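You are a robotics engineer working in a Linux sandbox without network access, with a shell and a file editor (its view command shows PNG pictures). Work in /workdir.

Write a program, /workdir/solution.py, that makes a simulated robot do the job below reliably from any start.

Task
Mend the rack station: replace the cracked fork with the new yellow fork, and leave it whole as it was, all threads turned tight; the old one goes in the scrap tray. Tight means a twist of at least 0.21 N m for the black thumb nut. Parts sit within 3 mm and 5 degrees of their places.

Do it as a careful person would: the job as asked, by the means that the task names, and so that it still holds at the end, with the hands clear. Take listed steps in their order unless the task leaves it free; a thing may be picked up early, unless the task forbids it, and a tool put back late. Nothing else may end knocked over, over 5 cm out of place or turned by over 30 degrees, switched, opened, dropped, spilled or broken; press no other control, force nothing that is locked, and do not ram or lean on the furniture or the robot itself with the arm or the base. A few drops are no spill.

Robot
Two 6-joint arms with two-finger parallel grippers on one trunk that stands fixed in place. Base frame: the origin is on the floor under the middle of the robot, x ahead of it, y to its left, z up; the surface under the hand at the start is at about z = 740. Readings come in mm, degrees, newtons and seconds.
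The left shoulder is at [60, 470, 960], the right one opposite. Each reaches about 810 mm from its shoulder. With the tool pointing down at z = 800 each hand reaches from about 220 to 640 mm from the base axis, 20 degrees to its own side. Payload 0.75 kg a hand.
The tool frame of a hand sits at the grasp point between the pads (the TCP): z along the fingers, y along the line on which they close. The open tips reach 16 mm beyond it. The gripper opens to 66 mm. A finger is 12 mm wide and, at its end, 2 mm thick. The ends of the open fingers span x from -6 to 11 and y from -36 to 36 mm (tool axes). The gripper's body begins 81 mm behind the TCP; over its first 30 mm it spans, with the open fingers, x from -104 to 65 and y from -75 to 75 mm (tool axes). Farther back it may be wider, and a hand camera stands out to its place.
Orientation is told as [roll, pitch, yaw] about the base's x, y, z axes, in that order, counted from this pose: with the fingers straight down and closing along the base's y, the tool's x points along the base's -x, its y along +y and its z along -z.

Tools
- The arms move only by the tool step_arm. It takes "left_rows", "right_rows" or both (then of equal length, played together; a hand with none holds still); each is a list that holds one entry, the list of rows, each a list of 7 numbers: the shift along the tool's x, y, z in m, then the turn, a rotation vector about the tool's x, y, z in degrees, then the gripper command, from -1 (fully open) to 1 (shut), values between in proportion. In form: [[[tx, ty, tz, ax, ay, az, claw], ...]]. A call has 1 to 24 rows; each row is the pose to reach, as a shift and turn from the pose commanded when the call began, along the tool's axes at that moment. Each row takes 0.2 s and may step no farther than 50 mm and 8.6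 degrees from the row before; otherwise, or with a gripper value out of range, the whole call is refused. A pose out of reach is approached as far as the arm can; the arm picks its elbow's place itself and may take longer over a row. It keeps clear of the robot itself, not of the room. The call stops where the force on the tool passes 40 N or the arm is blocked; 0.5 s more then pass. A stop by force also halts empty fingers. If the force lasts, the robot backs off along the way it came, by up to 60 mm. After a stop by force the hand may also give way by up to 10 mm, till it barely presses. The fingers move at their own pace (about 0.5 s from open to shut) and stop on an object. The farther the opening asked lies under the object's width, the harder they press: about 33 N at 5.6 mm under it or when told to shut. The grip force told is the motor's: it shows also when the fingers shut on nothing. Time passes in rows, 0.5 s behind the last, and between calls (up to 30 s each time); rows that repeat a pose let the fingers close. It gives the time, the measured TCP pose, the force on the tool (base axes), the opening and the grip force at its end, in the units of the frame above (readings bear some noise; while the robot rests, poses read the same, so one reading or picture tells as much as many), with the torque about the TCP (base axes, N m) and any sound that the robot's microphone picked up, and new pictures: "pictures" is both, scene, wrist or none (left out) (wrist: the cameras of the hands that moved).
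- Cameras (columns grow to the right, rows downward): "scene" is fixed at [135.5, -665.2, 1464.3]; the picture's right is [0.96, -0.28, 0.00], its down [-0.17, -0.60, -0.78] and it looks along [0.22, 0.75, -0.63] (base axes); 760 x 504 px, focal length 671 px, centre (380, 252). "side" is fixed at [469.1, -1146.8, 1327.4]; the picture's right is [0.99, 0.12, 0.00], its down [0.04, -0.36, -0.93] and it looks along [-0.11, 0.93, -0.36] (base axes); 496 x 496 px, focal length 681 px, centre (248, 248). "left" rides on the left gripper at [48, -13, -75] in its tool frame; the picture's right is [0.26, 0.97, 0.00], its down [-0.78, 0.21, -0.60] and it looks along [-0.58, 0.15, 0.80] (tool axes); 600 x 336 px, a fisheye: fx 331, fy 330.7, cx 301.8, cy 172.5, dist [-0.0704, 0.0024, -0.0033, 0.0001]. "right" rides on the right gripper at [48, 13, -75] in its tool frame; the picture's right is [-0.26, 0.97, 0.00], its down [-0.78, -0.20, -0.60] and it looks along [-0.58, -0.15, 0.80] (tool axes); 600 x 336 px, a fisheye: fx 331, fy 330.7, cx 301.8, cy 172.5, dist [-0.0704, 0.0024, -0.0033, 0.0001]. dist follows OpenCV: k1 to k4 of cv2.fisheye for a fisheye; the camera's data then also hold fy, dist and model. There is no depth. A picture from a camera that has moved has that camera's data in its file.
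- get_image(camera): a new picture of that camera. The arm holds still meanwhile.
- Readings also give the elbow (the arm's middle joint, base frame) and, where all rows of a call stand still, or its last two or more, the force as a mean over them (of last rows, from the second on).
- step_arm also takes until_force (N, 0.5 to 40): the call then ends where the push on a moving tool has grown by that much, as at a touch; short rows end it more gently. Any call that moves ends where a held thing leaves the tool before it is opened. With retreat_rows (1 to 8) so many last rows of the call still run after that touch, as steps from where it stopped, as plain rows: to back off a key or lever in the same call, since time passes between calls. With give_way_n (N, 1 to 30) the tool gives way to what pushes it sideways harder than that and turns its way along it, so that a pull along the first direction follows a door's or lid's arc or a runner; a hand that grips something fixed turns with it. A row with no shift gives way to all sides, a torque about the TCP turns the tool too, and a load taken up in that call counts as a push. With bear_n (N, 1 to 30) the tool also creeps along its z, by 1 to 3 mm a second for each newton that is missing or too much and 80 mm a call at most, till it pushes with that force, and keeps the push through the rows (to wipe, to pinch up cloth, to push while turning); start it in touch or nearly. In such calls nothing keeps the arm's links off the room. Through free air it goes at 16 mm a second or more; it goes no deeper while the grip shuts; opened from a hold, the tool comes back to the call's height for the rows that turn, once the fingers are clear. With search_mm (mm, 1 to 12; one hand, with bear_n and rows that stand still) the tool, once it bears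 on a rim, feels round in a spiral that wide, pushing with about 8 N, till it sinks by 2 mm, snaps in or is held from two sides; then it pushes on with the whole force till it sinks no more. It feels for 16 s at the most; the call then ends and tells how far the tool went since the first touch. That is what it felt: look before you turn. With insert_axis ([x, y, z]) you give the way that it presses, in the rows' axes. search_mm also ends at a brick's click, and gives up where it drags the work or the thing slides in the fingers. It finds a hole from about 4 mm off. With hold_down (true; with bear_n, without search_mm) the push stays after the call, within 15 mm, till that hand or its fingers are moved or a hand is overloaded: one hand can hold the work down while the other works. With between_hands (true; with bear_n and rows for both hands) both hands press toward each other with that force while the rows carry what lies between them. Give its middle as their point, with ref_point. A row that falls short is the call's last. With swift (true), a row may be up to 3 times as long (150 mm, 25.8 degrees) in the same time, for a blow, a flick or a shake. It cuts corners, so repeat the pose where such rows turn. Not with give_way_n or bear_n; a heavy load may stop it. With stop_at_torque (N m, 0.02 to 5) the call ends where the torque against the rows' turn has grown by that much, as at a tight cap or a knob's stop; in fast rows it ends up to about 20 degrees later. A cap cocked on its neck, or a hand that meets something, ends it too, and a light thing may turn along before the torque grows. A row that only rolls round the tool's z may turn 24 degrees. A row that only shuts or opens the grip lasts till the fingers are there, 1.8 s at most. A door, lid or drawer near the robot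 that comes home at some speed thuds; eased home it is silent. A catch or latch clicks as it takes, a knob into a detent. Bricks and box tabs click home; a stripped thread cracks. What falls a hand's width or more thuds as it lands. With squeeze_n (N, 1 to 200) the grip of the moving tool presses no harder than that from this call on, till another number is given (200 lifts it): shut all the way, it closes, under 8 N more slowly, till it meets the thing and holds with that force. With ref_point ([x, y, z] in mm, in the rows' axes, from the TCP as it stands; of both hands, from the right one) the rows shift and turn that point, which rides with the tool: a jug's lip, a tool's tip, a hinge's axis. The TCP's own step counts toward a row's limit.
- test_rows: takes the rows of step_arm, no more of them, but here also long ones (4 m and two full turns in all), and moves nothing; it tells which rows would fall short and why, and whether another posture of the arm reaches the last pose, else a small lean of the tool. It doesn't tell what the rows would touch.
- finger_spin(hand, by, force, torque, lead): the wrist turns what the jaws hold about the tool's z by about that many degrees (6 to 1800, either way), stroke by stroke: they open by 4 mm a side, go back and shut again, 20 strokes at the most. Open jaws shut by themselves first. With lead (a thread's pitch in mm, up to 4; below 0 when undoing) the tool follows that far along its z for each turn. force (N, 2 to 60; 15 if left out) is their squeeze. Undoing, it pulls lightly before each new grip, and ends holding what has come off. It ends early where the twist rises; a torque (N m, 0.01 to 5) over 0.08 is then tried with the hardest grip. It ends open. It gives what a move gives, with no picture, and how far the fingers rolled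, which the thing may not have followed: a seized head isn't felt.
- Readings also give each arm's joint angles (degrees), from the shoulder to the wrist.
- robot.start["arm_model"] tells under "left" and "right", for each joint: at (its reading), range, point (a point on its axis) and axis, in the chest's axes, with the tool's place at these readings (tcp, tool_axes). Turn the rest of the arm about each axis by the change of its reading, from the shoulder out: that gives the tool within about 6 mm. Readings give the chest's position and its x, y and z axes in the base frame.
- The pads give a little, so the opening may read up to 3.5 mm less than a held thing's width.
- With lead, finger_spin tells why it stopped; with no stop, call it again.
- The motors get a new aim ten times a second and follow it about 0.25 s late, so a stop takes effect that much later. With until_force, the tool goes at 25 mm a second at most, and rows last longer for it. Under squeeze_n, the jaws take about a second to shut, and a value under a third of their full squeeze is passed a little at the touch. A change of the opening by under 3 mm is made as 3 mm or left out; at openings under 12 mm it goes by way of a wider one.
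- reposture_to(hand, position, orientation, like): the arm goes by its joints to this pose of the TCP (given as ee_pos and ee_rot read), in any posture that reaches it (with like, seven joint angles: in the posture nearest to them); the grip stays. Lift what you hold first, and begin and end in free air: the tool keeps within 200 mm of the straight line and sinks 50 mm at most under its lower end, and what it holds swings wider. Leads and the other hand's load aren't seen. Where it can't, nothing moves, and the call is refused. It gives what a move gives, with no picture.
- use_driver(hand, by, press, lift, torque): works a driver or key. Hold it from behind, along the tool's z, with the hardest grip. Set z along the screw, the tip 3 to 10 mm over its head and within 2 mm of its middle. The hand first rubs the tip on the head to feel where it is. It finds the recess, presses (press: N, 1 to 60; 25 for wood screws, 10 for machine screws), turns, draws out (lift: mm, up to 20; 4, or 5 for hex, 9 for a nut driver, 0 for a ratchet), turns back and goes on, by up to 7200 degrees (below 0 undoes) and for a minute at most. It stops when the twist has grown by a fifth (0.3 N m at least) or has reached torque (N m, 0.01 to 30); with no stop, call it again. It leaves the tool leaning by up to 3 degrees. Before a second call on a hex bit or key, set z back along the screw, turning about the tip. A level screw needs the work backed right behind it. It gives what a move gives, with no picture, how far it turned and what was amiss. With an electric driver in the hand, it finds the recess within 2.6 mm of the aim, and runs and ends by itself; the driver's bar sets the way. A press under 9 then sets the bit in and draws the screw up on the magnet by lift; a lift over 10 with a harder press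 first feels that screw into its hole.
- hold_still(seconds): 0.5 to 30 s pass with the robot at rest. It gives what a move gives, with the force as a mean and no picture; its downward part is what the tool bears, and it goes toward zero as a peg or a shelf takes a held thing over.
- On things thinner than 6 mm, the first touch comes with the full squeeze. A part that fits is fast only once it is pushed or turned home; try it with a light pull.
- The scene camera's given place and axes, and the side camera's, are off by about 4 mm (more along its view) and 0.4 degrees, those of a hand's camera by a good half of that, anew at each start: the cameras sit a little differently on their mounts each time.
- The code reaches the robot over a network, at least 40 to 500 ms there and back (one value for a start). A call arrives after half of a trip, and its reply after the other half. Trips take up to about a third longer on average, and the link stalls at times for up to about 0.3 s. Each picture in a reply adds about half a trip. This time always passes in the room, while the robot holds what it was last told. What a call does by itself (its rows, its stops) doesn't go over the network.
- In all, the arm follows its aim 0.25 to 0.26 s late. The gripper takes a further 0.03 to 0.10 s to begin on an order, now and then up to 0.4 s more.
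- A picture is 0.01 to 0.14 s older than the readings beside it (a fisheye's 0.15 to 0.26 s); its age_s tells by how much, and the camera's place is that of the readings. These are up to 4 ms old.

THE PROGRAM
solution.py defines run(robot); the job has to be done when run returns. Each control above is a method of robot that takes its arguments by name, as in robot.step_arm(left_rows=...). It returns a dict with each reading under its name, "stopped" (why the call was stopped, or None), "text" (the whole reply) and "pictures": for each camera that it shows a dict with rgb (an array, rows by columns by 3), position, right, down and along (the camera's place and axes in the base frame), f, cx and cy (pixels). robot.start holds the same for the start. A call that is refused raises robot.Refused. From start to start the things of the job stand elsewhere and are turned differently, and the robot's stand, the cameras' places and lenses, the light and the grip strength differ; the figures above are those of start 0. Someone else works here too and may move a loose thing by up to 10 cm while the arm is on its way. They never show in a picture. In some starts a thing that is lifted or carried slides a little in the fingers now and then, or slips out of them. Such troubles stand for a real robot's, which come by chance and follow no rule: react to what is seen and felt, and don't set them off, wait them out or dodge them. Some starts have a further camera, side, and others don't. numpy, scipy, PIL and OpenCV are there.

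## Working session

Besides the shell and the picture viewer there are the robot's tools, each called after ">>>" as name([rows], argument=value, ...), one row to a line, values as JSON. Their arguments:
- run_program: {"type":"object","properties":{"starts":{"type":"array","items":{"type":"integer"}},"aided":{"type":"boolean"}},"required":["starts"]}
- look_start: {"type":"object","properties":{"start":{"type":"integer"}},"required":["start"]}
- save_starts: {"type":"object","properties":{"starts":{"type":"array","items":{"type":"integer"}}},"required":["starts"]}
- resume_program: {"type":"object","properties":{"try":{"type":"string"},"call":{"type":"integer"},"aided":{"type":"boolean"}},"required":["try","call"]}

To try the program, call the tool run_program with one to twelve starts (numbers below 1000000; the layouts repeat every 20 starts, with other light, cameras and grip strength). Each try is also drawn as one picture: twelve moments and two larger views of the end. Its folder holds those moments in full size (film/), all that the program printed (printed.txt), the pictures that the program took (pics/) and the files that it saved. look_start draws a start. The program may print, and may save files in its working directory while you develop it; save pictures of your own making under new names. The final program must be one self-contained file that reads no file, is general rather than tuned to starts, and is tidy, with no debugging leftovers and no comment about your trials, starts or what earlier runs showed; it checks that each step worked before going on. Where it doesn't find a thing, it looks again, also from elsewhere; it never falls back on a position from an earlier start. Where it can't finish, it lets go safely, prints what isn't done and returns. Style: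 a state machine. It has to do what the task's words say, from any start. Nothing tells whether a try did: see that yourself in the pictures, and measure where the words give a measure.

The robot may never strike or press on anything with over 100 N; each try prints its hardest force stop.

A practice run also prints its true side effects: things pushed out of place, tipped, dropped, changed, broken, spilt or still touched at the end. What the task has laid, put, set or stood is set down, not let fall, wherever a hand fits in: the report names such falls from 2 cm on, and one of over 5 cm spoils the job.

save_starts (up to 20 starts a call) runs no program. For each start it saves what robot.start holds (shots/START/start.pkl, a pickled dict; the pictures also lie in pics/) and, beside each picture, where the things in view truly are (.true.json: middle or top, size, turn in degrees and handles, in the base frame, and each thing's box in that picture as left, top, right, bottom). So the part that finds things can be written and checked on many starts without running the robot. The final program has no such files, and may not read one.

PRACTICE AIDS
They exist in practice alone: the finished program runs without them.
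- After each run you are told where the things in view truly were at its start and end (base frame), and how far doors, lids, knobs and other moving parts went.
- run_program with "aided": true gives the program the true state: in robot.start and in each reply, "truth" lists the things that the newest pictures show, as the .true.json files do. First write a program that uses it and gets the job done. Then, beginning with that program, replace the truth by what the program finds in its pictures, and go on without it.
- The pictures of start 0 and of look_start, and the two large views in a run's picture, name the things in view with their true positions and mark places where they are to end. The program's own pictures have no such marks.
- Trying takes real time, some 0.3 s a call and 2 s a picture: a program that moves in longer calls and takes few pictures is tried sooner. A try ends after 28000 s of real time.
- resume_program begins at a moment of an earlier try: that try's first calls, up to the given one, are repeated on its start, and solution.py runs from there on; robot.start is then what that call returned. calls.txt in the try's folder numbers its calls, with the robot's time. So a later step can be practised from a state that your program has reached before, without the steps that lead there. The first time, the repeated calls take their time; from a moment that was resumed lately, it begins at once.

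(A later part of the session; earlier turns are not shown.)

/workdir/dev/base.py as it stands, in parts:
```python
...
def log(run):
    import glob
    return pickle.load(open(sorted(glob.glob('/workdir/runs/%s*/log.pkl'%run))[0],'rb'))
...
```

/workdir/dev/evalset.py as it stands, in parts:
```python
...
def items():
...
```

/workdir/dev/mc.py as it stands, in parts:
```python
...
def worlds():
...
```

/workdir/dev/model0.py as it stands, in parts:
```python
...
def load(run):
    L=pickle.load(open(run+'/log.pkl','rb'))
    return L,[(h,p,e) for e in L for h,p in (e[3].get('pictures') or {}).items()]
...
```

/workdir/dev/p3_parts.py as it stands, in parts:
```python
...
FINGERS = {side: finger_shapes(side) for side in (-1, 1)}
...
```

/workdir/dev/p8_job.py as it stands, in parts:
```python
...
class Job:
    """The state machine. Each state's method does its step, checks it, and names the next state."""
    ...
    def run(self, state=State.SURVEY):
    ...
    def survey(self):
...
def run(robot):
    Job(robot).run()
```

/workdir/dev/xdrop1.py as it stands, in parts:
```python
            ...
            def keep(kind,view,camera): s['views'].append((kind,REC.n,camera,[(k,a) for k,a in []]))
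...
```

```bash
cd /workdir; cat dev/dry.py dev/mc.py; cat dev/p7_plan.py | sed -n 1,215p; python - <<'E'
import json,glob
for s in range(20):
    T={}
    for f in glob.glob(f'/workdir/shots/{s}/pics/*.true.json'):
        for t in json.load(open(f))['things']: T[t['name']]=t
    b=T['clamp bar']['centre']
    print(s,[(n[:8],int(t['centre'][0]-b[0]),int(t['centre'][1]-b[1]),int(t['foot_top_z'][1]-740)) for n,t in T.items() if 'leaflet' in n or t['foot_top_z'][1]>800 and abs(t['centre'][1]-b[1])>150])
E
```

```text
exec(open('/workdir/dev/base.py').read())
import time,json,glob
def dry(n,rng=None,show=None):
    st=pickle.load(open(f'shots/{n}/start.pkl','rb')); tr=truths(json.load(open(sorted(glob.glob(f'shots/{n}/pics/*scene.true.json'))[0]))['things'])
    arms=[Arm(Fake(st),s) for s in ('left','right')]; S=tr['S']; k=Kit()
    for p in k.all:
        if p.seat is not None: p.place,p.at=Place.SEAT,S@p.seat
    k.new_fork.place,k.new_fork.at=Place.TABLE,tr['F']; k.tray.place,k.tray.at=Place.TABLE,tr['T']
    L=carry(inv(S),CELLS); foot=50 if n==7 else 80
    bare=(L[...,0]>-236)&(L[...,1]<296)&(L[...,1]>-335)&((L[...,0]<foot)|(np.abs(L[...,1])>260))
    inward=CELL*cv2.distanceTransform((~bare).astype(np.uint8),cv2.DIST_L2,5)
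    g=(740+~bare*np.minimum(6+1.4*inward,np.where(L[...,0]>40,270,45))).astype(np.float32); g[CELLS[...,0]<180]=840
    if rng is not None:
        for _ in range(100):
            at=nudge(tr['F'],np.r_[rng.uniform(-70,70,2),0,0,0,rng.uniform(-180,180)])
            if Relief(g,[(BASE,S)]+k.things(k.new_fork)).room(carry(at,k.new_fork.cloud),12)>-.5: k.new_fork.at=at; break
    Z=Place.SEAT; out=[]; t0=time.time()
    for v in range(8):
        moves,whole=rehearse(k,arms,S,g,v)
        if whole: break
    for m in moves:
        p=m.part; gi=[i for i,q in enumerate(p.grips) if np.allclose(q,m.grip)]
        out.append('%s%s%s%s'%(p.name.split()[1][:2],m.arm.side[0].upper(),gi[0] if gi else '~%.0f'%tilt_of(m.grip),'' if m.goal is Z else '(%d,%d)'%tuple((inv(S)@m.target)[:2,3])))
    print(n,'v%d'%v,'%.0fs'%(time.time()-t0),' '.join(out),'' if whole else '!!! %s %.0f'%((inv(S)@k.new_fork.at@pose((-30,0,0)))[:2,3],yaw_of(k.new_fork.at)))
if __name__=='__main__':
    for n in range(20): dry(n,np.random.default_rng(int(sys.argv[1])*100+n) if len(sys.argv)>1 else None)
import sys; exec(open('/workdir/dev/base.py').read())
import glob,time,io,os
from multiprocessing import Pool
def worlds():
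    f='/workdir/dev/worlds.pkl'
    if not os.path.exists(f):
        W={}
        for d in sorted(glob.glob('/workdir/runs/0[34]*_start*')):
            n=int(d.split('start')[-1])%20
            try: o=pickle.load(open(d+'/snaps.pkl','rb'))
            except Exception: continue
            c=[k for k,v in o['snaps'].items() if v[0]=='APPROACH']
            if not c or int(d.split('/')[-1][:3])<33: continue
            class U(pickle.Unpickler):
                def persistent_load(s,k): return k
            x=U(io.BytesIO(o['snaps'][min(c)][1])).load()
            W[n]=dict(S=x['job']['station'],g=x['job']['ground'],F=x['the yellow fork']['at'],T=x['the scrap tray']['at'],start=o['start'],mount=None)
        pickle.dump(W,open(f,'wb'))
    return pickle.load(open(f,'rb'))
W=worlds()
def setup(n):
    w=W[n]; arms=[Arm(Fake(w['start']),s) for s in ('left','right')]; S=w['S']; k=Kit()
    for p in k.all:
        if p.seat is not None: p.place,p.at=Place.SEAT,S@p.seat
    k.new_fork.place,k.new_fork.at=Place.TABLE,w['F']; k.tray.place,k.tray.at=Place.TABLE,w['T']
    return arms,S,w['g'],k
def tag(m,S): return '%s%s%s'%(m.part.name.split()[1][:2],m.arm.side[0].upper(),('' if m.goal is Place.SEAT else '(%d,%d)'%tuple(carry(inv(S),m.part.middle(m.target))[:2]))+('' if m.lay is None else '/%d'%m.lay))
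def play(k,arms,S,g,until=None,out=None):
    for i in range(24):
        for nut in k.nuts: nut.tight=True
        if not k.need(): return True
        m=next_move(k,arms,S,g)
        if until and until(m): return m
        if out is not None: out.append(tag(m,S))
        p=m.part; p.place,p.at=m.goal,m.target
        if m.lay is not None:
            if m.goal is Place.TABLE and m.lay>55: p.place=Place.ASTRAY; p.at=pose(p.middle()*(1,1,0)+(0,0,740))@rolled(np.degrees(np.arctan2(-p.at[0,1],p.at[1,1])))@p.shape.lying(round(m.lay/90)*90)
            elif m.lay: p.at=pose(p.middle()*(1,1,0)+(0,0,m.goal is Place.TRAY and 744 or 740))@rolled(np.degrees(np.arctan2(-p.at[0,1],p.at[1,1])))@p.shape.lying(0)
    raise DeadEnd('loop')
def one(seed):
    rng=np.random.default_rng(seed); n=sorted(W)[seed%len(W)]; arms,S,g,k=setup(n); t0=time.time()
    if MODE=='move':
        p=[k.new_fork,k.bar,*k.nuts,k.holder][seed//len(W)%5]; play(k,arms,S,g,lambda m:m.part is p); tip=0
    else:
        p=[k.new_fork,k.bar,k.nuts[0],k.holder,k.old_fork,k.nuts[1]][seed//len(W)%6]; st=Place.SEAT if rng.random()<.5 and p is not k.new_fork or p is k.old_fork else Place.TABLE
        m=play(k,arms,S,g,lambda m:m.part is p and p.place is st); tip=rng.choice({NUT:(0,180,180),BAR:(0,90),HOLDER:(0,90)}.get(p.shape,(0,180)))
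    R=Relief(g,[(BASE,S)]+k.things(p))
    for _ in range(300):
        a=rng.uniform(0,6.283); d=np.array([np.cos(a),np.sin(a),0])
        if MODE=='move': at=pose(d*rng.uniform(50,100))@p.at
        else:
            u=rng.uniform(); c=(u*p.middle(m.start)+(1-u)*p.middle(m.target))+d*rng.uniform(0,30)
            at=pose((*c[:2],740))@rolled(yaw_of(m.start)+rng.normal(0,15) if not tip or p.period==180 and p.shape is BAR else rng.uniform(0,360))@p.shape.lying(tip)
        if R.room(carry(at,p.cloud),8 if MODE=='move' else 2)>-.5: break
    else: return 'skip'
    p.at=at; p.place=Place.ASTRAY if tip else Place.TABLE; out=[]; t0=time.time(); head='%d L%d %s tip%d at %s yaw %.0f'%(seed,n,p.name[4:],tip,carry(inv(S),p.middle())[:2].astype(int),np.degrees(np.arctan2(-at[0,1],at[1,1])))
    try: play(k,arms,S,g,out=out); r='ok'
    except DeadEnd as e: r='DEAD '+str(e)
    return '%s | %s | %s %.0fs'%(r,head,' '.join(out[:5]),time.time()-t0)
if __name__=='__main__':
    cv2.setNumThreads(1); MODE=sys.argv[1]; seeds=range(int(sys.argv[2]),int(sys.argv[3])) if len(sys.argv)==4 and int(sys.argv[3])>0 else [int(a) for a in sys.argv[2:] if int(a)>=0]
    for r in Pool(2).imap(one,seeds): print(r,flush=True)
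# --------------------------------------------------------------------------
# The choice of arm, grip and place for each move
# --------------------------------------------------------------------------

BETWEEN_ARMS = pose((320, 0, TABLE_Z))
EASY_REACH = 550.0
SPINNING_GRIP = hand_at(0, 0, 25, 0)
ALL_TURNS = sorted(range(-165, 181, 15), key=abs)
RIGHTS_ITSELF = 55


@dataclass
class Move:
    """One part's way from its start to a target; grip is the tool's pose in the part's frame."""
    part: Part
    arm: Arm
    grip: np.ndarray
    opening: float
    start: np.ndarray
    goal: Place
    target: np.ndarray
    lay: float = None           # for a part that has gone astray, the tip at which it is laid down

    @property
    def width(self):
        return self.part.width_in(self.grip)


def headroom(tool, gap):
    """How well a hand stays off the table; a millimetre at its fingers counts as ten at its body."""
    body, tips = (np.min(points @ tool[2, :3]) + tool[2, 3] - TABLE_Z for points in (HAND_BODY, finger_points(gap)))
    return min(body, 10 * tips)


class Planner:
    """Finds a way for one part among all the others. Variants and repeated failures shuffle the choices."""

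    def __init__(self, part, kit, arms, station, ground, variant=0):
        self.part, self.kit, self.arms, self.station, self.variant = part, kit, arms, station, variant
        self.relief = Relief(ground, [(BASE, station)] + kit.things(part))
        self.seat = station @ part.seat
        self.unease = min(max(part.failures - 1, 0), 3)
        self.extra = 0

    def dice(self, count):
        seed = self.variant, self.kit.all.index(self.part), self.part.failures
        return np.random.default_rng(seed).normal(size=count)

    def ranked(self, choices, costs, shuffle):
        """The choices by rising cost, each cost off by chance by about shuffle."""
        return [choices[k] for k in np.argsort(costs + shuffle * self.dice(len(choices)), kind="stable")]

    def opening(self, grip):
        """How wide the fingers go around the part: barely so where there is little room."""
        part = self.part
        return part.width_in(grip) + (part.opening - part.width if self.extra >= 0 or part.place is Place.SEAT else 8)

    def can(self, arm, at, grip, lift=12.0):
        """Whether the arm can hold the part so at this pose, and lift it."""
        tool = at @ grip
        return (arm.chain.stretch(tool) < WRIST_REACH + 25 and self.relief.admits(tool, self.opening(grip), self.extra)
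                and arm.reaches(tool, lift))

    def holds(self):
        """Each arm with each grip, the better ones first: an arm near its full stretch is unsteady."""
        def stretch(arm, grip):
            return arm.chain.stretch(self.seat @ grip)

        if self.part.shape is NUT and self.part.place is Place.SEAT:
            arm = min(self.arms, key=lambda arm: stretch(arm, SPINNING_GRIP))
            facing = np.sign(self.seat[1, 3] - arm.chain.shoulder[1])
            tools = [self.seat @ rolled(facing * yaw) @ SPINNING_GRIP for yaw in (50, 20, 80)]
            return [(arm, inv(self.seat) @ arm.within_reach(tool, self.part.lift)) for tool in tools]
        holds = [(arm, grip) for grip in self.part.grips for arm in self.arms]
        stretches = np.array([stretch(*hold) for hold in holds])
        costs = np.arange(len(holds)) // 2 / 4 + np.maximum(stretches - EASY_REACH, 0) / 15 + stretches / 1000
        return self.ranked(holds, costs, self.unease)

    def starts(self, at, holds, seated=False):
        """The holds that can take the part at this pose, each with that pose as a round part is turned for it."""
        poses = [at] if self.part.period or seated else [at @ rolled(angle) for angle in ALL_TURNS]
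        poses.sort(key=lambda at: round(abs(at[2, 1]), 1))
        for arm, grip in holds:
            for at in poses:
                if self.can(arm, at, grip, self.part.lift if seated else 12.0):
                    yield arm, grip, at
                    break

    def targets(self, goal, tip):
        """The poses that the part may be put in, tipped by so much, the better ones first."""
        part = self.part
        if goal is Place.SEAT:
            return [self.seat]
        if goal is Place.TRAY:
            spots, margin = carry(self.kit.tray.at, sheet(-36, 36, -16, 16, TRAY_FLOOR, 9)), 8
            spots = self.ranked(spots, np.linalg.norm(spots - self.kit.tray.at[:3, 3], axis=1), 10 * self.unease)
        else:
            spots, margin = self.free_spots(), 16 + self.extra
        heading = np.degrees(np.arctan2(-part.at[0, 1], part.at[1, 1]))
        turns = ALL_TURNS[:1 if part.shape is HOLDER and part.place is Place.SEAT else None]
        turned = [rolled(heading + angle) @ part.shape.lying(tip) for angle in turns]
        clouds = [carry(at, part.cloud) for at in turned]
        return (pose(spot) @ at for spot in spots for at, cloud in zip(turned, clouds)
                if self.relief.room(cloud + spot, margin) > -0.5)

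    def free_spots(self):
        """Bare spots around the station: near it for low parts, away from all work for the tall holder."""
        x, y = self.station[:2, 3]
        spots = grid(x - 210, x + 31, y - 285, y + 271, 15)

        def away(at):
            return np.linalg.norm(spots - at[:3, 3], axis=1)

        if self.part.shape is HOLDER:
            work = [self.station, self.kit.tray.at, pose(self.kit.new_fork.middle())]
            costs = -np.min([away(at) for at in work], axis=0) - 0.5 * away(BETWEEN_ARMS)
        elif self.part.shape in (OLD_FORK, NEW_FORK):
            costs = away(BETWEEN_ARMS)
        else:
            costs = away(self.seat) + 2 * np.maximum(170 - away(BETWEEN_ARMS), 0)
        needed = (self.kit.need() or [self.part])[0]
        if needed is not self.part and needed.place is not Place.SEAT:
            costs += 4 * np.maximum(170 - away(pose(needed.middle())), 0)
        return [spot for spot in self.ranked(spots, costs, 25 * (self.variant + self.unease))
                if self.relief.room(spot[None], 44 if self.part.shape is HOLDER else 30) > -0.5]

    def ends(self, goal, holds, tip=0):
        """Each target with each of the holds that can bring the part there."""
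        for target in self.targets(goal, tip) if holds else ():
            for hold in holds:
                if self.can(hold[0], target, hold[1], self.part.lift if goal is Place.SEAT else 12.0):
                    yield hold, target

    def fetch(self, goal):
        """The move that brings the part to the goal, or to a spot on the table from where another hold can."""
        part, holds, seated = self.part, self.holds(), self.part.place is Place.SEAT
        for relay, self.extra in ((False, 10), (False, 0), (True, 10), (True, 0), (False, -4), (True, -4)):
            starts = list(self.starts(self.seat if seated else part.at, holds, seated))
            later = [hold for hold in holds if relay and any(self.ends(goal, [hold]))]
            if relay and not later:
                continue
            for (arm, grip, at), target in self.ends(Place.TABLE if relay else goal, starts):
                if not relay or any(self.starts(target, later)):
                    return Move(part, arm, grip, self.opening(grip), at, Place.TABLE if relay else goal, target)
        return None

    def tipping_holds(self, at, tip):
        """The holds that keep the hand off the table at this pose and at that tip, the roomier ones first."""
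        part = self.part
        lie, grips = raised(part.shape.lying(tip), TABLE_Z), part.grips + part.pinches
        poses = [at] if part.period else [at @ rolled(angle) for angle in ALL_TURNS]
        rooms = np.array([min(headroom(lie @ grip, gap), max(headroom(at @ grip, gap) for at in poses))
                          for grip, gap in ((grip, part.width_in(grip) + 10) for grip in grips)])
        choices = self.ranked(list(zip(grips, rooms)), -rooms, 5 * self.unease)
        return [(arm, grip) for grip, room in choices if room > 4 for arm in self.arms]

    def righting(self):
        """The move that lays a stray part where the next can take it: upright, or else a step nearer to that."""
        part = self.part
        aims = [(Place.TRAY, tip, 0) for tip in (0, 180) if part.shape is OLD_FORK]
        aims += [(Place.TABLE, tip, nearer) for tip, nearer in zip(part.lays, (0, *part.lays))]
        for goal, tip, nearer in aims:
            holds, lie = self.tipping_holds(part.at, tip), part.shape.lying(tip)
            if tip > RIGHTS_ITSELF:
                settling, later = pose(), self.tipping_holds(raised(lie, TABLE_Z), nearer)[:12]
            else:
                settling, later = inv(lie) @ part.shape.lying(0), self.holds()
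            for self.extra in (10, 0, -4):
                starts = list(islice(self.starts(part.at, holds), 12))
                for (arm, grip, at), target in islice(self.ends(goal, starts, tip), 0, 2500, 5):
                    if goal is Place.TRAY or any(self.starts(target @ settling, later)):
                        return Move(part, arm, grip, self.opening(grip), at, goal, target, tip)
        return None

    def put_away(self, move, grip):
        """The target for the part as it is held: the move's own, if that will do."""
        wished, self.extra = move.target, -4
        grip = inv(wished) @ raised(wished @ grip, 4)
        if self.relief.room(carry(wished, self.part.cloud), 6) > -0.5:
            for _, _, target in self.starts(wished, [(move.arm, grip)]):
                return target
        for self.extra in (10, 0, -4):
            for _, target in self.ends(move.goal, [(move.arm, grip)], move.lay or 0):
                return target
        raise Setback(f"there is no room for {self.part.name}")


def rehearse(kit, arms, station, ground, variant, first=None):
    """Plays the rest of the job through in thought, after a first need if given: the moves, and whether they end it."""
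    states = [(part.place, part.at) for part in kit.all]
    moves, need = [], first or kit.need()
    while need and len(moves) < 16:
        part, goal = need
        planner = Planner(part, kit, arms, station, ground, variant)
        move = None if part.place is Place.ASTRAY else planner.fetch(goal)
        if move is None and part.place is not Place.SEAT and part.at is states[kit.all.index(part)][1]:
            move = planner.righting()
        if move is None:
            break
        moves.append(move)
        part.place = move.goal
        part.at = upright(*move.target[:2, 3], TABLE_Z, yaw_of(move.target)) if move.lay else move.target
        need = kit.need()
    for part, (place, at) in zip(kit.all, states):
        part.place, part.at = place, at
    return moves, need is None


def next_move(kit, arms, station, ground):
    """The move that rights the topmost stray part; else the first of a way that ends the job, or gets farthest."""
    for part in sorted(kit.those(Place.ASTRAY), key=lambda part: -part.middle()[2]):
        move = Planner(part, kit, arms, station, ground).righting()
        if move:
            return move
    nut = kit.nut_to_turn()Traceback (most recent call last):
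  File "<stdin>", line 7, in <module>
KeyError: 'foot_top_z'
```

```bash
cd /workdir && python - <<'E'
import json,glob
for s in range(20):
    T={}
    for f in glob.glob(f'/workdir/shots/{s}/pics/*.true.json'):
        for t in json.load(open(f))['things']: T[t['name']]=t
    b=T['clamp bar']['centre']
    print(s,[(n[:14],int(t['centre'][0]-b[0]),int(t['centre'][1]-b[1]),int(t['yaw']),int(t['foot_top_z'][1]-740)) for n,t in T.items() if 'foot_top_z' in t and ('leaflet' in n or 'tray' in n or 'yellow' in n or t['foot_top_z'][1]>800 and abs(t['centre'][1]-b[1])>150)])
E
python - <<'E'
import pickle
W=pickle.load(open('/workdir/dev/worlds.pkl','rb')); print(sorted(W))
E
nproc
```

```text
0 [('yellow fork', -120, 108, 46, 14), ('scrap tray', -15, -200, -90, 25), ('rack station l', 182, 0, -90, 265)]
1 [('yellow fork', -91, 134, 131, 14), ('scrap tray', -15, -200, -90, 25), ('rack station l', 182, 0, -90, 265)]
2 [('yellow fork', -164, -98, -166, 14), ('rack station l', 183, 17, -90, 265), ('scrap tray', -15, -200, -90, 25)]
3 [('yellow fork', -96, 144, -91, 14), ('scrap tray', -15, -200, -90, 25), ('rack station l', 182, 0, -90, 265)]
4 [('yellow fork', -50, 206, 100, 14), ('scrap tray', -15, -200, -90, 25), ('rack station l', 182, 0, -90, 265)]
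5 [('yellow fork', -107, 90, -92, 14), ('scrap tray', -15, -200, -90, 25), ('rack station l', 182, 0, -90, 265)]
6 [('yellow fork', -38, 202, -12, 14), ('rack station l', 182, 0, -90, 265), ('scrap tray', -15, -200, -90, 25)]
7 [('yellow fork', -57, 187, -159, 14), ('scrap tray', -104, -42, -177, 25), ('rack station l', 151, -47, -89, 265)]
8 [('yellow fork', -6, 152, -124, 14), ('scrap tray', -15, -200, -90, 25), ('rack station l', 182, 0, -90, 265)]
9 [('yellow fork', -45, 153, -91, 14), ('scrap tray', -15, -200, -90, 25), ('rack station l', 182, 0, -90, 265)]
10 [('yellow fork', -55, 161, 113, 14), ('scrap tray', -15, -200, -90, 25), ('rack station l', 182, 0, -90, 265)]
11 [('yellow fork', 11, 184, 19, 14), ('scrap tray', -15, -200, -90, 25), ('rack station l', 182, 0, -90, 265)]
12 [('yellow fork', -87, 227, -137, 14), ('scrap tray', -15, -200, -90, 25), ('rack station l', 186, 7, -90, 265)]
13 [('yellow fork', -73, 209, -132, 14), ('rack station l', 182, 0, -90, 265), ('scrap tray', -15, -200, -90, 25)]
14 [('yellow fork', -75, 228, 133, 14), ('rack station l', 182, 0, -90, 265), ('scrap tray', -15, -200, -90, 25)]
15 [('yellow fork', -9, 183, -57, 14), ('scrap tray', -15, -200, -90, 25), ('rack station l', 182, 0, -90, 265)]
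16 [('yellow fork', -108, 188, -45, 14), ('scrap tray', -15, -200, -90, 25), ('rack station l', 182, 0, -90, 265)]
17 [('yellow fork', -93, 148, -143, 14), ('scrap tray', -15, -200, -90, 25), ('rack station l', 182, 0, -90, 265)]
18 [('yellow fork', -112, 125, 69, 14), ('scrap tray', -15, -200, -90, 25), ('rack station l', 182, 0, -90, 265)]
19 [('yellow fork', -163, 3, 0, 14), ('scrap tray', -15, -200, -90, 25), ('rack station l', 182, 0, -90, 265)]
[0, 1, 2, 3, 4, 5, 6, 7, 8, 9, 10, 11, 12, 13, 14, 15, 16, 17, 18, 19]
2
```

```bash
cd /workdir && cat dev/p2_shapes.py dev/p4_view.py; sed -n 1,200p dev/p3_parts.py | grep -n -A12 "^TRAY"
```

```text
# --------------------------------------------------------------------------
# Shapes: convex solids that hide things, and the edges that show in pictures
# --------------------------------------------------------------------------

# Rough looks of the materials: brightness, yellowness, redness, and how far the brightness may be off.
BLACK = (55, 0, 0, 15)
WHITE = (215, -5, 0, 15)
STEEL = (140, -3, 0, 60)
DARK_STEEL = (100, 0, 0, 30)
OCHRE = (120, 90, 40, 30)
YELLOW = (200, 160, 25, 30)
BEIGE = (185, 15, 15, 90)
OLIVE = (115, 20, 10, 20)
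RED = (105, 60, 140, 20)
GROUND = (170, 0, 0, 35)
GLARE = (250, 0, 0, 20)


def ring(radius, z, centre=(0, 0), count=16):
    angle = np.arange(count) * 2 * np.pi / count
    return np.c_[centre[0] + radius * np.cos(angle), centre[1] + radius * np.sin(angle), np.full(count, z)]


class Shape:
    """A rigid thing: its solids, its fixed edges and its round sides."""

    def __init__(self, step=2.0):
        self.step = step
        self.solids = []
        self.hulls = []
        self.sides = []
        self.points = np.zeros((0, 3))
        self.tangents = np.zeros((0, 3))

    def solid(self, corners, look):
        planes = np.unique(np.round(ConvexHull(corners).equations, 4), axis=0)
        corners = np.asarray(corners, float)
        self.hulls.append(corners)
        middle = (corners.min(0) + corners.max(0)) / 2
        self.solids.append((planes, np.array(look, float), middle, np.linalg.norm(corners - middle, axis=1).max()))

    def edge(self, a, b, margin=1.0, density=1):
        a, b = np.array(a, float), np.array(b, float)
        length, step = np.linalg.norm(b - a), self.step / density
        count = max(1, int((length - 2 * margin) / step + 0.5))
        share = 0.5 + (np.arange(count) - (count - 1) / 2) * step / length
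        self.add(a + share[:, None] * (b - a), np.tile(unit(b - a), (count, 1)))

    def add(self, points, tangents):
        self.points = np.r_[self.points, points]
        self.tangents = np.r_[self.tangents, tangents]

    def circle(self, radius, z, centre=(0, 0), keep=None, fewest=12):
        points = ring(radius, z, centre, max(fewest, int(2 * np.pi * radius / self.step)))
        if keep is not None:
            points = points[keep(points)]
        self.add(points, unit(np.cross(UP, points - (centre[0], centre[1], z))))

    def outline(self, corners, z, closed=True):
        for a, b in zip(corners, corners[1:] + corners[:1] if closed else corners[1:]):
            self.edge((*a, z), (*b, z))

    def prism(self, corners, z0, z1, look, edges=True):
        self.solid([(*c, z) for c in corners for z in (z0, z1)], look)
        if edges:
            self.outline(corners, z0)
            self.outline(corners, z1)
            for c in corners:
                self.edge((*c, z0), (*c, z1))

    def box(self, x0, x1, y0, y1, z0, z1, look, edges=True):
        self.prism([(x0, y0), (x1, y0), (x1, y1), (x0, y1)], z0, z1, look, edges)

    def round(self, r0, r1, z0, z1, look, centre=(0, 0), rims=(0, 1)):
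        self.solid(np.r_[ring(r0, z0, centre, 20), ring(r1, z1, centre, 20)], look)
        for k in rims:
            self.circle((r0, r1)[k], (z0, z1)[k], centre)
        self.sides.append((np.array(centre, float), r0, r1, z0, z1))

    def spot(self, radius, z, centre, look):
        """The mouth of a hole in a level face."""
        self.solid(np.r_[ring(radius, z + 0.02, centre), ring(radius, z + 0.04, centre)], look)
        self.circle(radius, z + 0.04, centre, fewest=int(2 * radius ** 2))

    @property
    def middle(self):
        return (self.points.min(0) + self.points.max(0)) / 2

    def lying(self, tip):
        """The pose in which it rests over the origin, tipped about its y."""
        at = tipped(tip) @ pose(-self.middle)
        return raised(at, -carry(at, np.concatenate(self.hulls))[:, 2].min())

    def edges_from(self, eye):
        """All edge points and their directions, with the outlines of round sides as seen from eye."""
        points, tangents = [self.points], [self.tangents]
        for centre, r0, r1, z0, z1 in self.sides:
            slope = (r1 - r0) / (z1 - z0)
            offset = eye[:2] - centre
            cosine = (r0 + slope * (eye[2] - z0)) / (np.linalg.norm(offset) + 1e-9)
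            if abs(cosine) >= 0.98:
                continue
            count = max(1, int((z1 - z0) / self.step))
            share = (np.arange(count)[:, None] + 0.5) / count
            for sign in (-1, 1):
                angle = np.arctan2(offset[1], offset[0]) + sign * np.arccos(cosine)
                out = np.array([np.cos(angle), np.sin(angle)])
                a, b = np.r_[centre + r0 * out, z0], np.r_[centre + r1 * out, z1]
                points.append(a + share * (b - a))
                tangents.append(np.tile(unit(b - a), (count, 1)))
        return np.concatenate(points), np.concatenate(tangents)

    def holds(self, points, depth):
        """Whether any of the points lies this deep inside."""
        return any(np.any((points @ planes[:, :3].T + planes[:, 3]).max(1) < -depth) for planes, *_ in self.solids)

    def hit(self, eye, rays, shrink, up):
        """For rays from eye: the distance to the nearest solid, and the look of the face that is met."""
        depth = np.full(len(rays), np.inf)
        looks = np.zeros((len(rays), 4))
        rise = np.zeros(len(rays))
        for planes, look, middle, radius in self.solids:
            along = rays @ (middle - eye)
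            near = np.flatnonzero(np.sum((middle - eye) ** 2) - along ** 2 < radius ** 2)
            if not len(near):
                continue
            slope = rays[near] @ planes[:, :3].T
            slope[np.abs(slope) < 1e-9] = 1e-9
            reach = -(planes[:, :3] @ eye + planes[:, 3] + shrink) / slope
            entries = np.where(slope < 0, reach, -np.inf)
            enter = entries.max(1)
            met = (enter < np.where(slope > 0, reach, np.inf).min(1)) & (enter > 0) & (enter < depth[near])
            depth[near[met]] = enter[met]
            looks[near[met]] = look
            rise[near[met]] = planes[entries[met].argmax(1), :3] @ up
        return depth, looks * (0.75 + 0.25 * rise[:, None])


# --------------------------------------------------------------------------
# Pictures, and the fitting of shapes to the edges in them
# --------------------------------------------------------------------------

class View:
    """One picture with its lens. Poses of things are told in the camera's frame."""

    def __init__(self, picture):
        self.rgb = np.asarray(picture["rgb"], np.float32)
        self.focus = np.array([picture["f"], picture.get("fy", picture["f"])], float)
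        self.centre = np.array([picture["cx"], picture["cy"]], float)
        self.dist = np.array(picture["dist"], float) if picture.get("model") == "fisheye" else None
        u, _, v = np.linalg.svd(np.array([picture["right"], picture["down"], picture["along"]], float).T)
        self.told = pose(picture["position"], u @ v)
        self.height, self.width = self.rgb.shape[:2]
        red, green, blue = np.moveaxis(self.rgb, 2, 0)
        self.planes = np.dstack([0.35 * red + 0.5 * green + 0.15 * blue, (red + green) / 2 - blue, red - green])
        self.light = cv2.GaussianBlur(self.planes[..., 0], (0, 0), 6)
        self.glare = cv2.dilate(cv2.GaussianBlur(self.rgb.min(2), (0, 0), 1.5), np.ones((5, 5))) > 240
        self.slopes = {}
        self.blockers = []

    def bend(self, angle):
        square = angle * angle
        k = self.dist
        return 1 + square * (k[0] + square * (k[1] + square * (k[2] + square * k[3])))

    def project(self, points):
        flat = points[..., :2]
        if self.dist is None:
            return self.centre + self.focus * flat / np.maximum(points[..., 2:], 1e-6)
        radius = np.linalg.norm(flat, axis=-1, keepdims=True) + 1e-9
        angle = np.minimum(np.arctan2(radius, points[..., 2:]), 1.5)
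        return self.centre + self.focus * flat * (angle * self.bend(angle) / radius)

    def rays(self, pixels):
        flat = (np.asarray(pixels, float) - self.centre) / self.focus
        if self.dist is None:
            return unit(np.concatenate([flat, np.ones_like(flat[..., :1])], -1))
        radius = np.linalg.norm(flat, axis=-1, keepdims=True) + 1e-9
        angle = radius
        for _ in range(8):
            angle = radius / self.bend(np.minimum(angle, 1.4))
        return np.concatenate([flat * np.sin(angle) / radius, np.cos(angle)], -1)

    def inside(self, pixels, margin=3):
        u, v = pixels[..., 0], pixels[..., 1]
        within = (u > margin) & (u < self.width - 1 - margin) & (v > margin) & (v < self.height - 1 - margin)
        if self.dist is not None:
            within &= np.hypot(u - self.centre[0], v - self.centre[1]) < 0.53 * self.width
        return within

    def glaring(self, pixels):
        u, v = np.clip(np.round(pixels), 0, (self.width - 1, self.height - 1)).astype(int).T
        return self.glare[v, u]

    def gradients(self, blur):
        smooth = cv2.GaussianBlur(self.planes, (0, 0), blur)
        return [cv2.Sobel(smooth, cv2.CV_32F, 1 - k, k) * (blur + 1) for k in (0, 1)]

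    def slope(self, blur):
        """Colour gradients, across and down, against how bright and how busy the picture is around them."""
        if blur not in self.slopes:
            across, down = self.gradients(blur)
            busy = np.sqrt(cv2.GaussianBlur(np.sum(across ** 2 + down ** 2, axis=2), (0, 0), 5))
            scale = 40 / (busy + 0.3 * self.light + 60)[..., None]
            self.slopes[blur] = across * scale, down * scale
        return self.slopes[blur]


def sample(image, pixels):
    return cv2.remap(image, pixels.astype(np.float32), None, cv2.INTER_LINEAR, borderMode=cv2.BORDER_REPLICATE)


def trace(things, rays, shrink=0.0, up=UP, backdrop=GROUND):
    """The distance and look of the nearest of the things, each a shape and its pose, along rays from the camera."""
    depth = np.full(len(rays), np.inf)
    looks = np.tile(np.array(backdrop, float), (len(rays), 1))
    for shape, at in things:
        reach, look = shape.hit(inv(at)[:3, 3], rays @ at[:3, :3], shrink, up @ at[:3, :3])
        nearer = reach < depth
        depth[nearer], looks[nearer] = reach[nearer], look[nearer]
    return depth, looks


def seen_from(camera, things):
    return [(shape, inv(camera) @ at) for shape, at in things]


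def unhidden(points, things):
    """Which of the points, told in a camera's frame like the things, lie in front of them all."""
    return trace(things, unit(points))[0] > np.linalg.norm(points, axis=1)


class Edges:
    """The edges of a group of things that show in a view, and the contrast to expect across each."""

    def __init__(self, view, group, at, others=(), whole=False, backdrop=GROUND):
        self.view = view
        things = [(shape, at @ place) for shape, place in group]
        points, tangents = [], []
        for shape, place in things:
            own_points, own_tangents = shape.edges_from(inv(place)[:3, 3])
            points.append(carry(place, own_points))
            tangents.append(own_tangents @ place[:3, :3].T)
        points, tangents = np.concatenate(points), np.concatenate(tangents)
        pixels = view.project(points)
        along = view.project(points + 0.1 * tangents) - pixels
        distance = np.linalg.norm(points, axis=1)
        keep = (view.inside(pixels) | whole) & (points[:, 2] > 10)
        keep &= np.linalg.norm(along, axis=1) > 0.025 * view.focus[0] / distance
        things += list(others)
        index = np.flatnonzero(keep)
        index = index[trace(things, unit(points[index]), 0.3)[0] > distance[index] - 0.5]
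        points, pixels, distance = points[index], pixels[index], distance[index]
        normals = unit(along[index])[:, ::-1] * (1, -1)
        up = view.told[2, :3]
        sides = [trace(things, view.rays(pixels + 1.3 * k * normals), 0, up, backdrop)[1] for k in (-1, 1)]
        for k, looks in () if whole else zip((-1, 1), sides):
            looks[view.glaring(pixels + 4 * k * normals) & (looks[:, 0] > 105)] = GLARE
        contrast = (sides[1] - sides[0])[:, :3]
        size, unsure = np.linalg.norm(contrast, axis=1), np.hypot(sides[0][:, 3], sides[1][:, 3])
        keep = size > 22
        for offset in () if whole else ((4, 0), (-4, 0), (0, 4), (0, -4)):
            keep &= trace(view.blockers, view.rays(pixels + offset))[0] > distance
        self.points = carry(inv(at), points[keep])
        self.normals = normals[keep]
        self.colours = unit(contrast[keep])
        self.signed = (size > unsure)[keep]
        self.weights = np.minimum(np.maximum(size, 0.7 * unsure)[keep] / 80, 1.0)

    def thin(self, count):
        index = np.unique(np.linspace(0, len(self.points) - 1, count).astype(int))
        self.points, self.normals = self.points[index], self.normals[index]
        self.colours, self.signed, self.weights = self.colours[index], self.signed[index], self.weights[index]

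    def response(self, pixels, blur):
        """How strongly the expected edges show at pixels, an array of edges by places."""
        across, down = (sample(slope, pixels) for slope in self.view.slope(blur))
        right, below = self.normals.T[:, :, None, None]
        over, along = across * right + down * below, across * below - down * right
        colours = np.where(self.signed[:, None, None], self.colours[:, None], unit(over))
        return np.sum(over * colours, 2) - 0.5 * np.abs(np.sum(along * colours, 2))

    def match(self, at, reach, blur):
        """The way to the likeliest edge along each normal, in pixels, and the trust in it."""
        pixels = self.view.project(carry(at, self.points))
        steps = np.arange(-reach - 0.5, reach + 0.75, 0.5)
        profile = self.response(pixels[:, None] + steps[None, :, None] * self.normals[:, None], blur)
        left, middle, right = profile[:, :-2], profile[:, 1:-1], profile[:, 2:]
        quality = np.where((middle >= left) & (middle > right) & (middle > 8), middle / (np.abs(middle) + 40), 0)
        best = (quality * np.exp(-0.5 * (steps[1:-1] / (0.7 * reach)) ** 2)).argmax(1)
        pick = np.arange(len(best)), best
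        shift = 0.25 * (left[pick] - right[pick]) / np.minimum(left[pick] - 2 * middle[pick] + right[pick], -1e-6)
        return steps[1:-1][best] + np.clip(shift, -0.5, 0.5), quality[pick]

    def score(self, at):
        """The share of the expected edges that are found in place."""
        if len(self.points) < 8:
            return 0.0
        way, quality = self.match(at, 2.5, 0.8)
        return float(np.sum(self.weights * np.minimum(quality * 2, 1) * np.exp(-0.5 * (way / 1.2) ** 2))
                     / self.weights.sum())


def image_motion(view, at, points):
    """How the points' pixels move with a nudge of their pose: points by 2 by 6."""
    placed = carry(at, points)
    pixels = view.project(placed)
    shift = np.stack([(view.project(placed + 0.05 * axis) - pixels) / 0.05 for axis in np.eye(3)], -1)
    return np.concatenate([shift, np.radians(1) * np.cross((placed - at[:3, 3])[:, None], shift)], -1)


class Fit:
    """Where a group lies in the camera's frame, how sure that is, and how well its edges show."""

    def __init__(self, at, doubt, score=0.0, count=0):
        self.at, self.doubt, self.score, self.count = at, doubt, score, count


def refine(view, group, at, guess, doubt, others=(), reaches=(6, 4, 3, 2.5, 2.5)):
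    """Draws the group from the pose at on to the nearest edges; guess and doubt are what was known before."""
    known = np.linalg.inv(doubt)
    edges, stiffness = None, known
    for k, reach in enumerate(reaches):
        if k % 2 == 0:
            edges = Edges(view, group, at, others)
        if len(edges.points) < 8:
            return Fit(guess, doubt)
        way, quality = edges.match(at, reach, max(0.8, reach / 4))
        motion = np.einsum("nij,ni->nj", image_motion(view, at, edges.points), edges.normals)
        pull, step = known @ between(at, guess), np.zeros(6)
        for width in (0.7, 0.45, 0.35):
            weight = 0.6 * edges.weights * quality / (1 + ((way - motion @ step) / (width * reach)) ** 2) ** 2
            stiffness = known + motion.T @ (motion * weight[:, None])
            step = np.linalg.solve(stiffness, pull + motion.T @ (weight * way))
        at = nudge(at, step)
    return Fit(at, np.linalg.inv(stiffness), edges.score(at), len(edges.points))


def locate(view, group, guess, doubt, others=(), tries=3):
    """Finds the group in the view within the doubt about its guessed pose."""
    edges = Edges(view, group, guess, others)
    if len(edges.points) < 8:
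        return Fit(guess, doubt)
    random = np.random.default_rng(0)
    edges.thin(160)
    pixels = view.project(carry(guess, edges.points))
    root = np.linalg.cholesky(doubt)
    motion = image_motion(view, guess, edges.points) @ root
    _, sizes, axes = np.linalg.svd(motion.reshape(-1, 6) / np.sqrt(len(pixels)), full_matrices=False)
    if sizes[0] < 1.5:
        return refine(view, group, guess, guess, doubt, others)
    motion = motion @ axes.T
    count = int(np.clip(20 * np.prod(np.maximum(sizes / 1.5, 1)), 300, 5000))
    pool = random.normal(0, 1.2, (count, 6)) * np.minimum(sizes / 3, 1)
    for blur, kept in ((3.0, 40), (2.0, 25), (1.2, 0)):
        found = edges.response(pixels[:, None] + np.einsum("nij,pj->npi", motion, pool), blur)
        merit = edges.weights @ (found / (np.abs(found) + 30)) / edges.weights.sum() - 0.004 * np.sum(pool ** 2, 1)
        pool = pool[np.argsort(-merit)]
        if kept:
            children = np.repeat(distinct(pool, sizes, blur, kept), 40, 0)
            children[np.arange(len(children)) % 40 > 0] += (
                random.normal(0, 1, (len(children) // 40 * 39, 6)) * np.minimum(0.7 * blur / sizes, 0.6))
            pool = children
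    starts = [nudge(guess, root @ axes.T @ z) for z in distinct(pool, sizes, 4.0, tries)]
    fits = [refine(view, group, start, guess, doubt, others) for start in starts]
    known = np.linalg.inv(doubt)
    return max(fits, key=lambda f: f.score - 0.004 * between(f.at, guess) @ known @ between(f.at, guess))


def distinct(pool, sizes, apart, count):
    """The first members of the pool that lie some pixels apart."""
    chosen = pool[:1]
    for member in pool[1:400]:
        if len(chosen) < count and np.linalg.norm((chosen - member) * sizes, axis=1).min() > apart:
            chosen = np.r_[chosen, member[None]]
    return chosen


def scan(view, camera, group, spots, yaws, others=(), tint=None, count=5):
    """Tries the group upright at all the spots and yaws. Gives the likeliest poses, the best first."""
    back = inv(camera)
    middle = carry(group[0][1], group[0][0].middle)
    centres = carry(back, spots + middle[2] * UP)
    pixels, distance = view.project(centres), np.linalg.norm(centres, axis=1)
    depth, behind = trace(seen_from(camera, others), unit(centres))
    keep = view.inside(pixels) & (depth > distance)
    if tint is not None:
        chroma = np.array(tint[1:3]) / np.linalg.norm(tint[1:3])
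        tinted = view.planes[..., 1:] @ chroma / (view.planes[..., 0] + 30) > 0.2
        keep &= sample(cv2.dilate(tinted.astype(np.uint8), np.ones((7, 7))), pixels[None])[0] > 0
    spots, distance, on_red = spots[keep], distance[keep], behind[keep, 2] > RED[2] / 3
    tiles = np.unique(np.c_[np.floor(spots / (120, 120, 40)), on_red], axis=0, return_inverse=True)[1].ravel()
    found = []
    for tile in np.unique(tiles):
        members = spots[tiles == tile]
        centre = members.mean(0)
        blur = float(np.clip(round(3.0 * view.focus[0] / distance[tiles == tile].mean()), 2, 5))
        for yaw in yaws:
            at = upright(*centre, yaw) @ pose(-middle * (1, 1, 0))
            edges = Edges(view, group, back @ at, whole=True, backdrop=RED if on_red[tiles == tile][0] else GROUND)
            if len(edges.points) < 8:
                continue
            edges.thin(70)
            pixels = view.project(carry(back, carry(at, edges.points)[:, None] + (members - centre)))
            strength = edges.response(pixels, blur) * view.inside(pixels)
            merit = edges.weights @ (strength / (np.abs(strength) + 30)) / edges.weights.sum()
            found += [(merit[k], pose(members[k] - centre) @ at) for k in np.argsort(-merit)[:12]]
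    chosen, weights = [], np.array([1, 1, 1, 0, 0, 0.6])
    for _, at in sorted(found, key=lambda entry: -entry[0]):
        if len(chosen) < count and all(np.linalg.norm(between(at, other) * weights) > 12 for other in chosen):
            chosen.append(at)
    return chosen


def grid(x0, x1, y0, y1, step):
    """Spots on the table."""
    x, y = np.meshgrid(np.arange(x0, x1, step), np.arange(y0, y1, step), indexing="ij")
    return np.stack([x, y, np.full(x.shape, TABLE_Z)], -1).reshape(-1, 3)
40:TRAY_FLOOR = 4.0
41-TABLE_Z = 740.0
42-
43-
44-def base_shape():
45-    shape = Shape()
46-    shape.box(-29.8, 29.8, -84.8, 84.8, 0, 6.2, BLACK)
47-    shape.box(-24.6, 24.6, -65.6, 65.6, 6.2, BLOCK_TOP, WHITE)
48-    label = [(-24.7, -60.3, 38.7), (-24.7, -25.8, 38.7), (-24.7, -25.8, 55.3), (-24.7, -60.3, 55.3)]
49-    shape.solid(label + [(x + 0.02, y, z) for x, y, z in label], BLACK)
50-    for a, b in zip(label, label[1:] + label[:1]):
51-        shape.edge(a, b)
52-    for side in (-1, 1):
--
129:TRAY = tray_shape()
130-OLD_FORK = fork_shape(OCHRE)
131-NEW_FORK = fork_shape(YELLOW)
132-BAR = bar_shape()
133-NUT = nut_shape()
134-HOLDER = holder_shape()
135-
136-
```

```bash
cd /workdir && cp -r dev /tmp/dev_058 && sed -n 1,43p dev/p3_parts.py | grep "=" | head -20; sed -n 112,136p dev/p3_parts.py; cat dev/sub.py; sed -n '/def survey/,/def search/p' dev/p8_job.py; for d in runs/0[345]*_start*; do [ -f $d/log.pkl ] && [ -f $d/ground.png ] && echo -n "${d#runs/} "; done
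```

```text
    """A finger's blade and knuckle; the blade's tip lies at y = 0."""
    front = [at(8.7, 0, 14.9), at(8.7, 1.7, 14.9), at(14.9, 15.4, -16), at(21.3, 26.5, -46)]
    back = [at(-1.2, 0, 14.9), at(-12.2, 3.0, -16), at(-23.0, 6.0, -46)]
    blade = Shape(1.5)
    knuckle = Shape(1.0)
    knuckle.round(12.0, 12.0, 3.0, 25.5, BLACK, rims=())
FINGERS = {side: finger_shapes(side) for side in (-1, 1)}
    group = []
BLOCK_TOP = 70.0
BAR_SEAT = 84.0
NUT_SEAT = 96.0
STUD_TOP = 110.5
PIN_TOP = 80.0
STUD_Y = 48.0
PIN_Y = 14.0
SLOT_X = -60.0
HOLDER_SEAT = 28.0
TRAY_FLOOR = 4.0
TABLE_Z = 740.0
    return shape


def tray_shape():
    """Origin under the middle; the long sides lie along x."""
    shape = Shape(4.0)
    shape.box(-88, 88, -58, 58, 0, TRAY_FLOOR, RED, edges=False)
    for side in (-1, 1):
        shape.box(-90, 90, side * 57, side * 60, 0, 25, RED, edges=False)
        shape.box(side * 87, side * 90, -60, 60, 0, 25, RED, edges=False)
        for z in (0, 25):
            shape.edge((-90, side * 60, z), (90, side * 60, z), 8)
            shape.edge((side * 90, -60, z), (side * 90, 60, z), 8)
    return shape


BASE = base_shape()
TRAY = tray_shape()
OLD_FORK = fork_shape(OCHRE)
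NEW_FORK = fork_shape(YELLOW)
BAR = bar_shape()
NUT = nut_shape()
HOLDER = holder_shape()


def sub(f,a,b):
    f='/workdir/dev/'+f; s=open(f).read(); assert s.count(a)==1,(f,a,s.count(a)); open(f,'w').write(s.replace(a,b))
def cut(f,a,b,new):
    f='/workdir/dev/'+f; s=open(f).read(); assert s.count(a)==1,(f,a,s.count(a)); i=s.index(a); j=s.index(b,i) if b else len(s); open(f,'w').write(s[:i]+new+s[j:])
    def survey(self):
        kit = self.kit
        for arm in self.arms:
            self.park(arm)
        seated = [kit.old_fork, kit.bar, *kit.nuts, kit.holder]
        group = [(BASE, pose())] + [(part.shape, part.seat) for part in seated]
        for view, camera in self.far_sights():
            at, score = self.pick_out(view, camera, group, grid(280, 640, -300, 300, 5), range(-30, 31, 10))
            if score > 0.52:
                self.station = at
                break
        else:
            raise DeadEnd("the station is nowhere to be seen")
        for part in seated:
            part.place, part.at = Place.SEAT, self.station @ part.seat
        sights = self.far_sights()
        first = list(islice(sights, 3))
        for part in (kit.tray, kit.new_fork):
            self.find(part, chain(first, sights))
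        self.ground = ground_heights(first, self.things(), self.station)
        return State.CHOOSE

    def choose(self):
        kit, self.move = self.kit, None
        if self.setbacks > MAX_SETBACKS:
            return State.RETIRE
        if self.ground is UNSEEN_GROUND:
            return State.SURVEY
        if kit.those(Place.LOST):
            return State.SEARCH
        if not kit.nut_to_turn() and not kit.need():
            return State.INSPECT
        self.move = next_move(kit, self.arms, self.station, self.ground)
        if self.move.part.place is not Place.SEAT:
            self.move.part.at = self.move.start
        return State.APPROACH

    def search(self):
032_start0 032_start2 032_start3 032_start5 033_start0 033_start2 033_start3 033_start4 033_start6 033_start7 034_start10 034_start11 034_start3 034_start4 034_start8 034_start9 035_start12 035_start13 035_start15 035_start16 035_start17 035_start18 035_start19 035_start21 035_start22 035_start23 035_start25 035_start34 037_start40 037_start41 038_start42 038_start43 039_start44 039_start45 039_start46 039_start47 039_start48 039_start49 039_start50 039_start51 040_start13 040_start15 040_start17 040_start21 040_start34 040_start9 041_start34 041_start40 041_start42 041_start43 041_start44 041_start46 042_start34 042_start40 042_start44 042_start46 042_start47 042_start48 043_start41 043_start42 043_start44 043_start45 043_start48 044_start60 044_start63 044_start66 044_start72 047_start0 049_start16 049_start18 049_start3 049_start34 049_start65 049_start69 050_start17 050_start18 050_start34 050_start65 051_start0 051_start4 051_start8 053_start30 053_start33 053_start36 053_start39 057_start71 057_start74 057_start78 057_start83 057_start92 057_start95 
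```

```bash
cd /workdir && cat > /tmp/mkleaf.py <<'E'
exec(open('/workdir/dev/base.py').read()); exec(open('/workdir/dev/p8_job.py').read())
import glob,json
cv2.setNumThreads(1)
class Stop(Exception): pass
class Replay:
    Refused=KeyError
    def __init__(s,L): s.start=L[0][2]; s.L=L; s.i=0
    def __getattr__(s,n):
        def f(**k):
            s.i+=1; e=s.L[s.i]
            if e[0]!=n or n=='get_image' and e[1]!=k: raise Stop((s.i,e[0],n))
            return e[2]
        return f
def one(run):
    L=log(run); J=Job(Replay(L)); keep={}
    def gh(first,things,station): keep.update(first=first,things=things); return GH(first,things,station)
    globals()['ground_heights']=gh
    try: J.survey()
    except Stop as e: return run,None
    n=int(run.split('start')[-1])%20; T={}
    for f in glob.glob(f'/workdir/shots/{n}/pics/*.true.json'):
        for t in json.load(open(f))['things']: T[t['name']]=t
    for v,c in keep['first']: v.slopes={}
    return run,pickle.dumps(dict(pics=[({k:(np.uint8(x) if k=='rgb' else x) for k,x in vars(v).items() if k in('rgb','focus','centre','dist','told')},c,[(('F',)+ [(s,i) for s in FINGERS for i,q in enumerate(FINGERS[s]) if q is sh][0],at) for sh,at in v.blockers]) for v,c in keep['first']],
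        S=J.station,F=J.kit.new_fork.at,T=J.kit.tray.at,g=J.ground,leaf=T['rack station leaflet'],bar=T['clamp bar']['centre']))
GH=ground_heights
if __name__=='__main__':
    from multiprocessing import Pool
    runs=[d.split('/')[-1] for d in sorted(glob.glob('/workdir/runs/0[345]*_start*')) if int(d.split('/')[-1][:3])>=33 and __import__('os').path.exists(d+'/ground.png')]
    seen={}
    for r in runs: seen[r.split('start')[-1]]=r
    out={}
    for r,b in Pool(2).imap(one,list(seen.values())):
        if b: out[r]=pickle.loads(b)
        else: print('no replay',r,flush=True)
    pickle.dump(out,open('/workdir/dev/leafset.pkl','wb')); print(len(out),sorted({int(r.split('start')[-1])%20 for r in out}))
E
sed -n 1,32p dev/p3_parts.py; OMP_NUM_THREADS=1 OPENBLAS_NUM_THREADS=1 timeout 570 python /tmp/mkleaf.py
```

```text
def finger_shapes(side):
    """A finger's blade and knuckle; the blade's tip lies at y = 0."""
    def at(x, y, z):
        return np.array([x, side * y, z])

    front = [at(8.7, 0, 14.9), at(8.7, 1.7, 14.9), at(14.9, 15.4, -16), at(21.3, 26.5, -46)]
    back = [at(-1.2, 0, 14.9), at(-12.2, 3.0, -16), at(-23.0, 6.0, -46)]
    blade = Shape(1.5)
    blade.solid(front + back + [at(-1.2, 1.7, 14.9), at(25.7, 8, -67), at(25.7, 33, -67), at(-30.6, 8, -67),
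                                at(-30.6, 33, -67)], BLACK)
    for a, b in [(back[0], front[0]), *zip(front, front[1:]), *zip(back, back[1:])]:
        blade.edge(a, b, 0.3)
    knuckle = Shape(1.0)
    knuckle.round(12.0, 12.0, 3.0, 25.5, BLACK, rims=())
    return blade, knuckle


FINGERS = {side: finger_shapes(side) for side in (-1, 1)}


def fingers(gap):
    """The fingers in the tool's frame."""
    group = []
    for side, (blade, knuckle) in FINGERS.items():
        group.append((blade, pose((0, side * gap / 2, 0))))
        group.append((knuckle, pose((16.3, side * gap / 2, -52.8), turn((-90 * side, 0, 0)))))
    return group


# The station's frame: origin on the table under the block's middle, the fork reaching out along -x.
BLOCK_TOP = 70.0
BAR_SEAT = 84.0
50 [0, 1, 2, 3, 4, 5, 6, 7, 8, 9, 10, 11, 12, 13, 14, 15, 16, 17, 18, 19]
```

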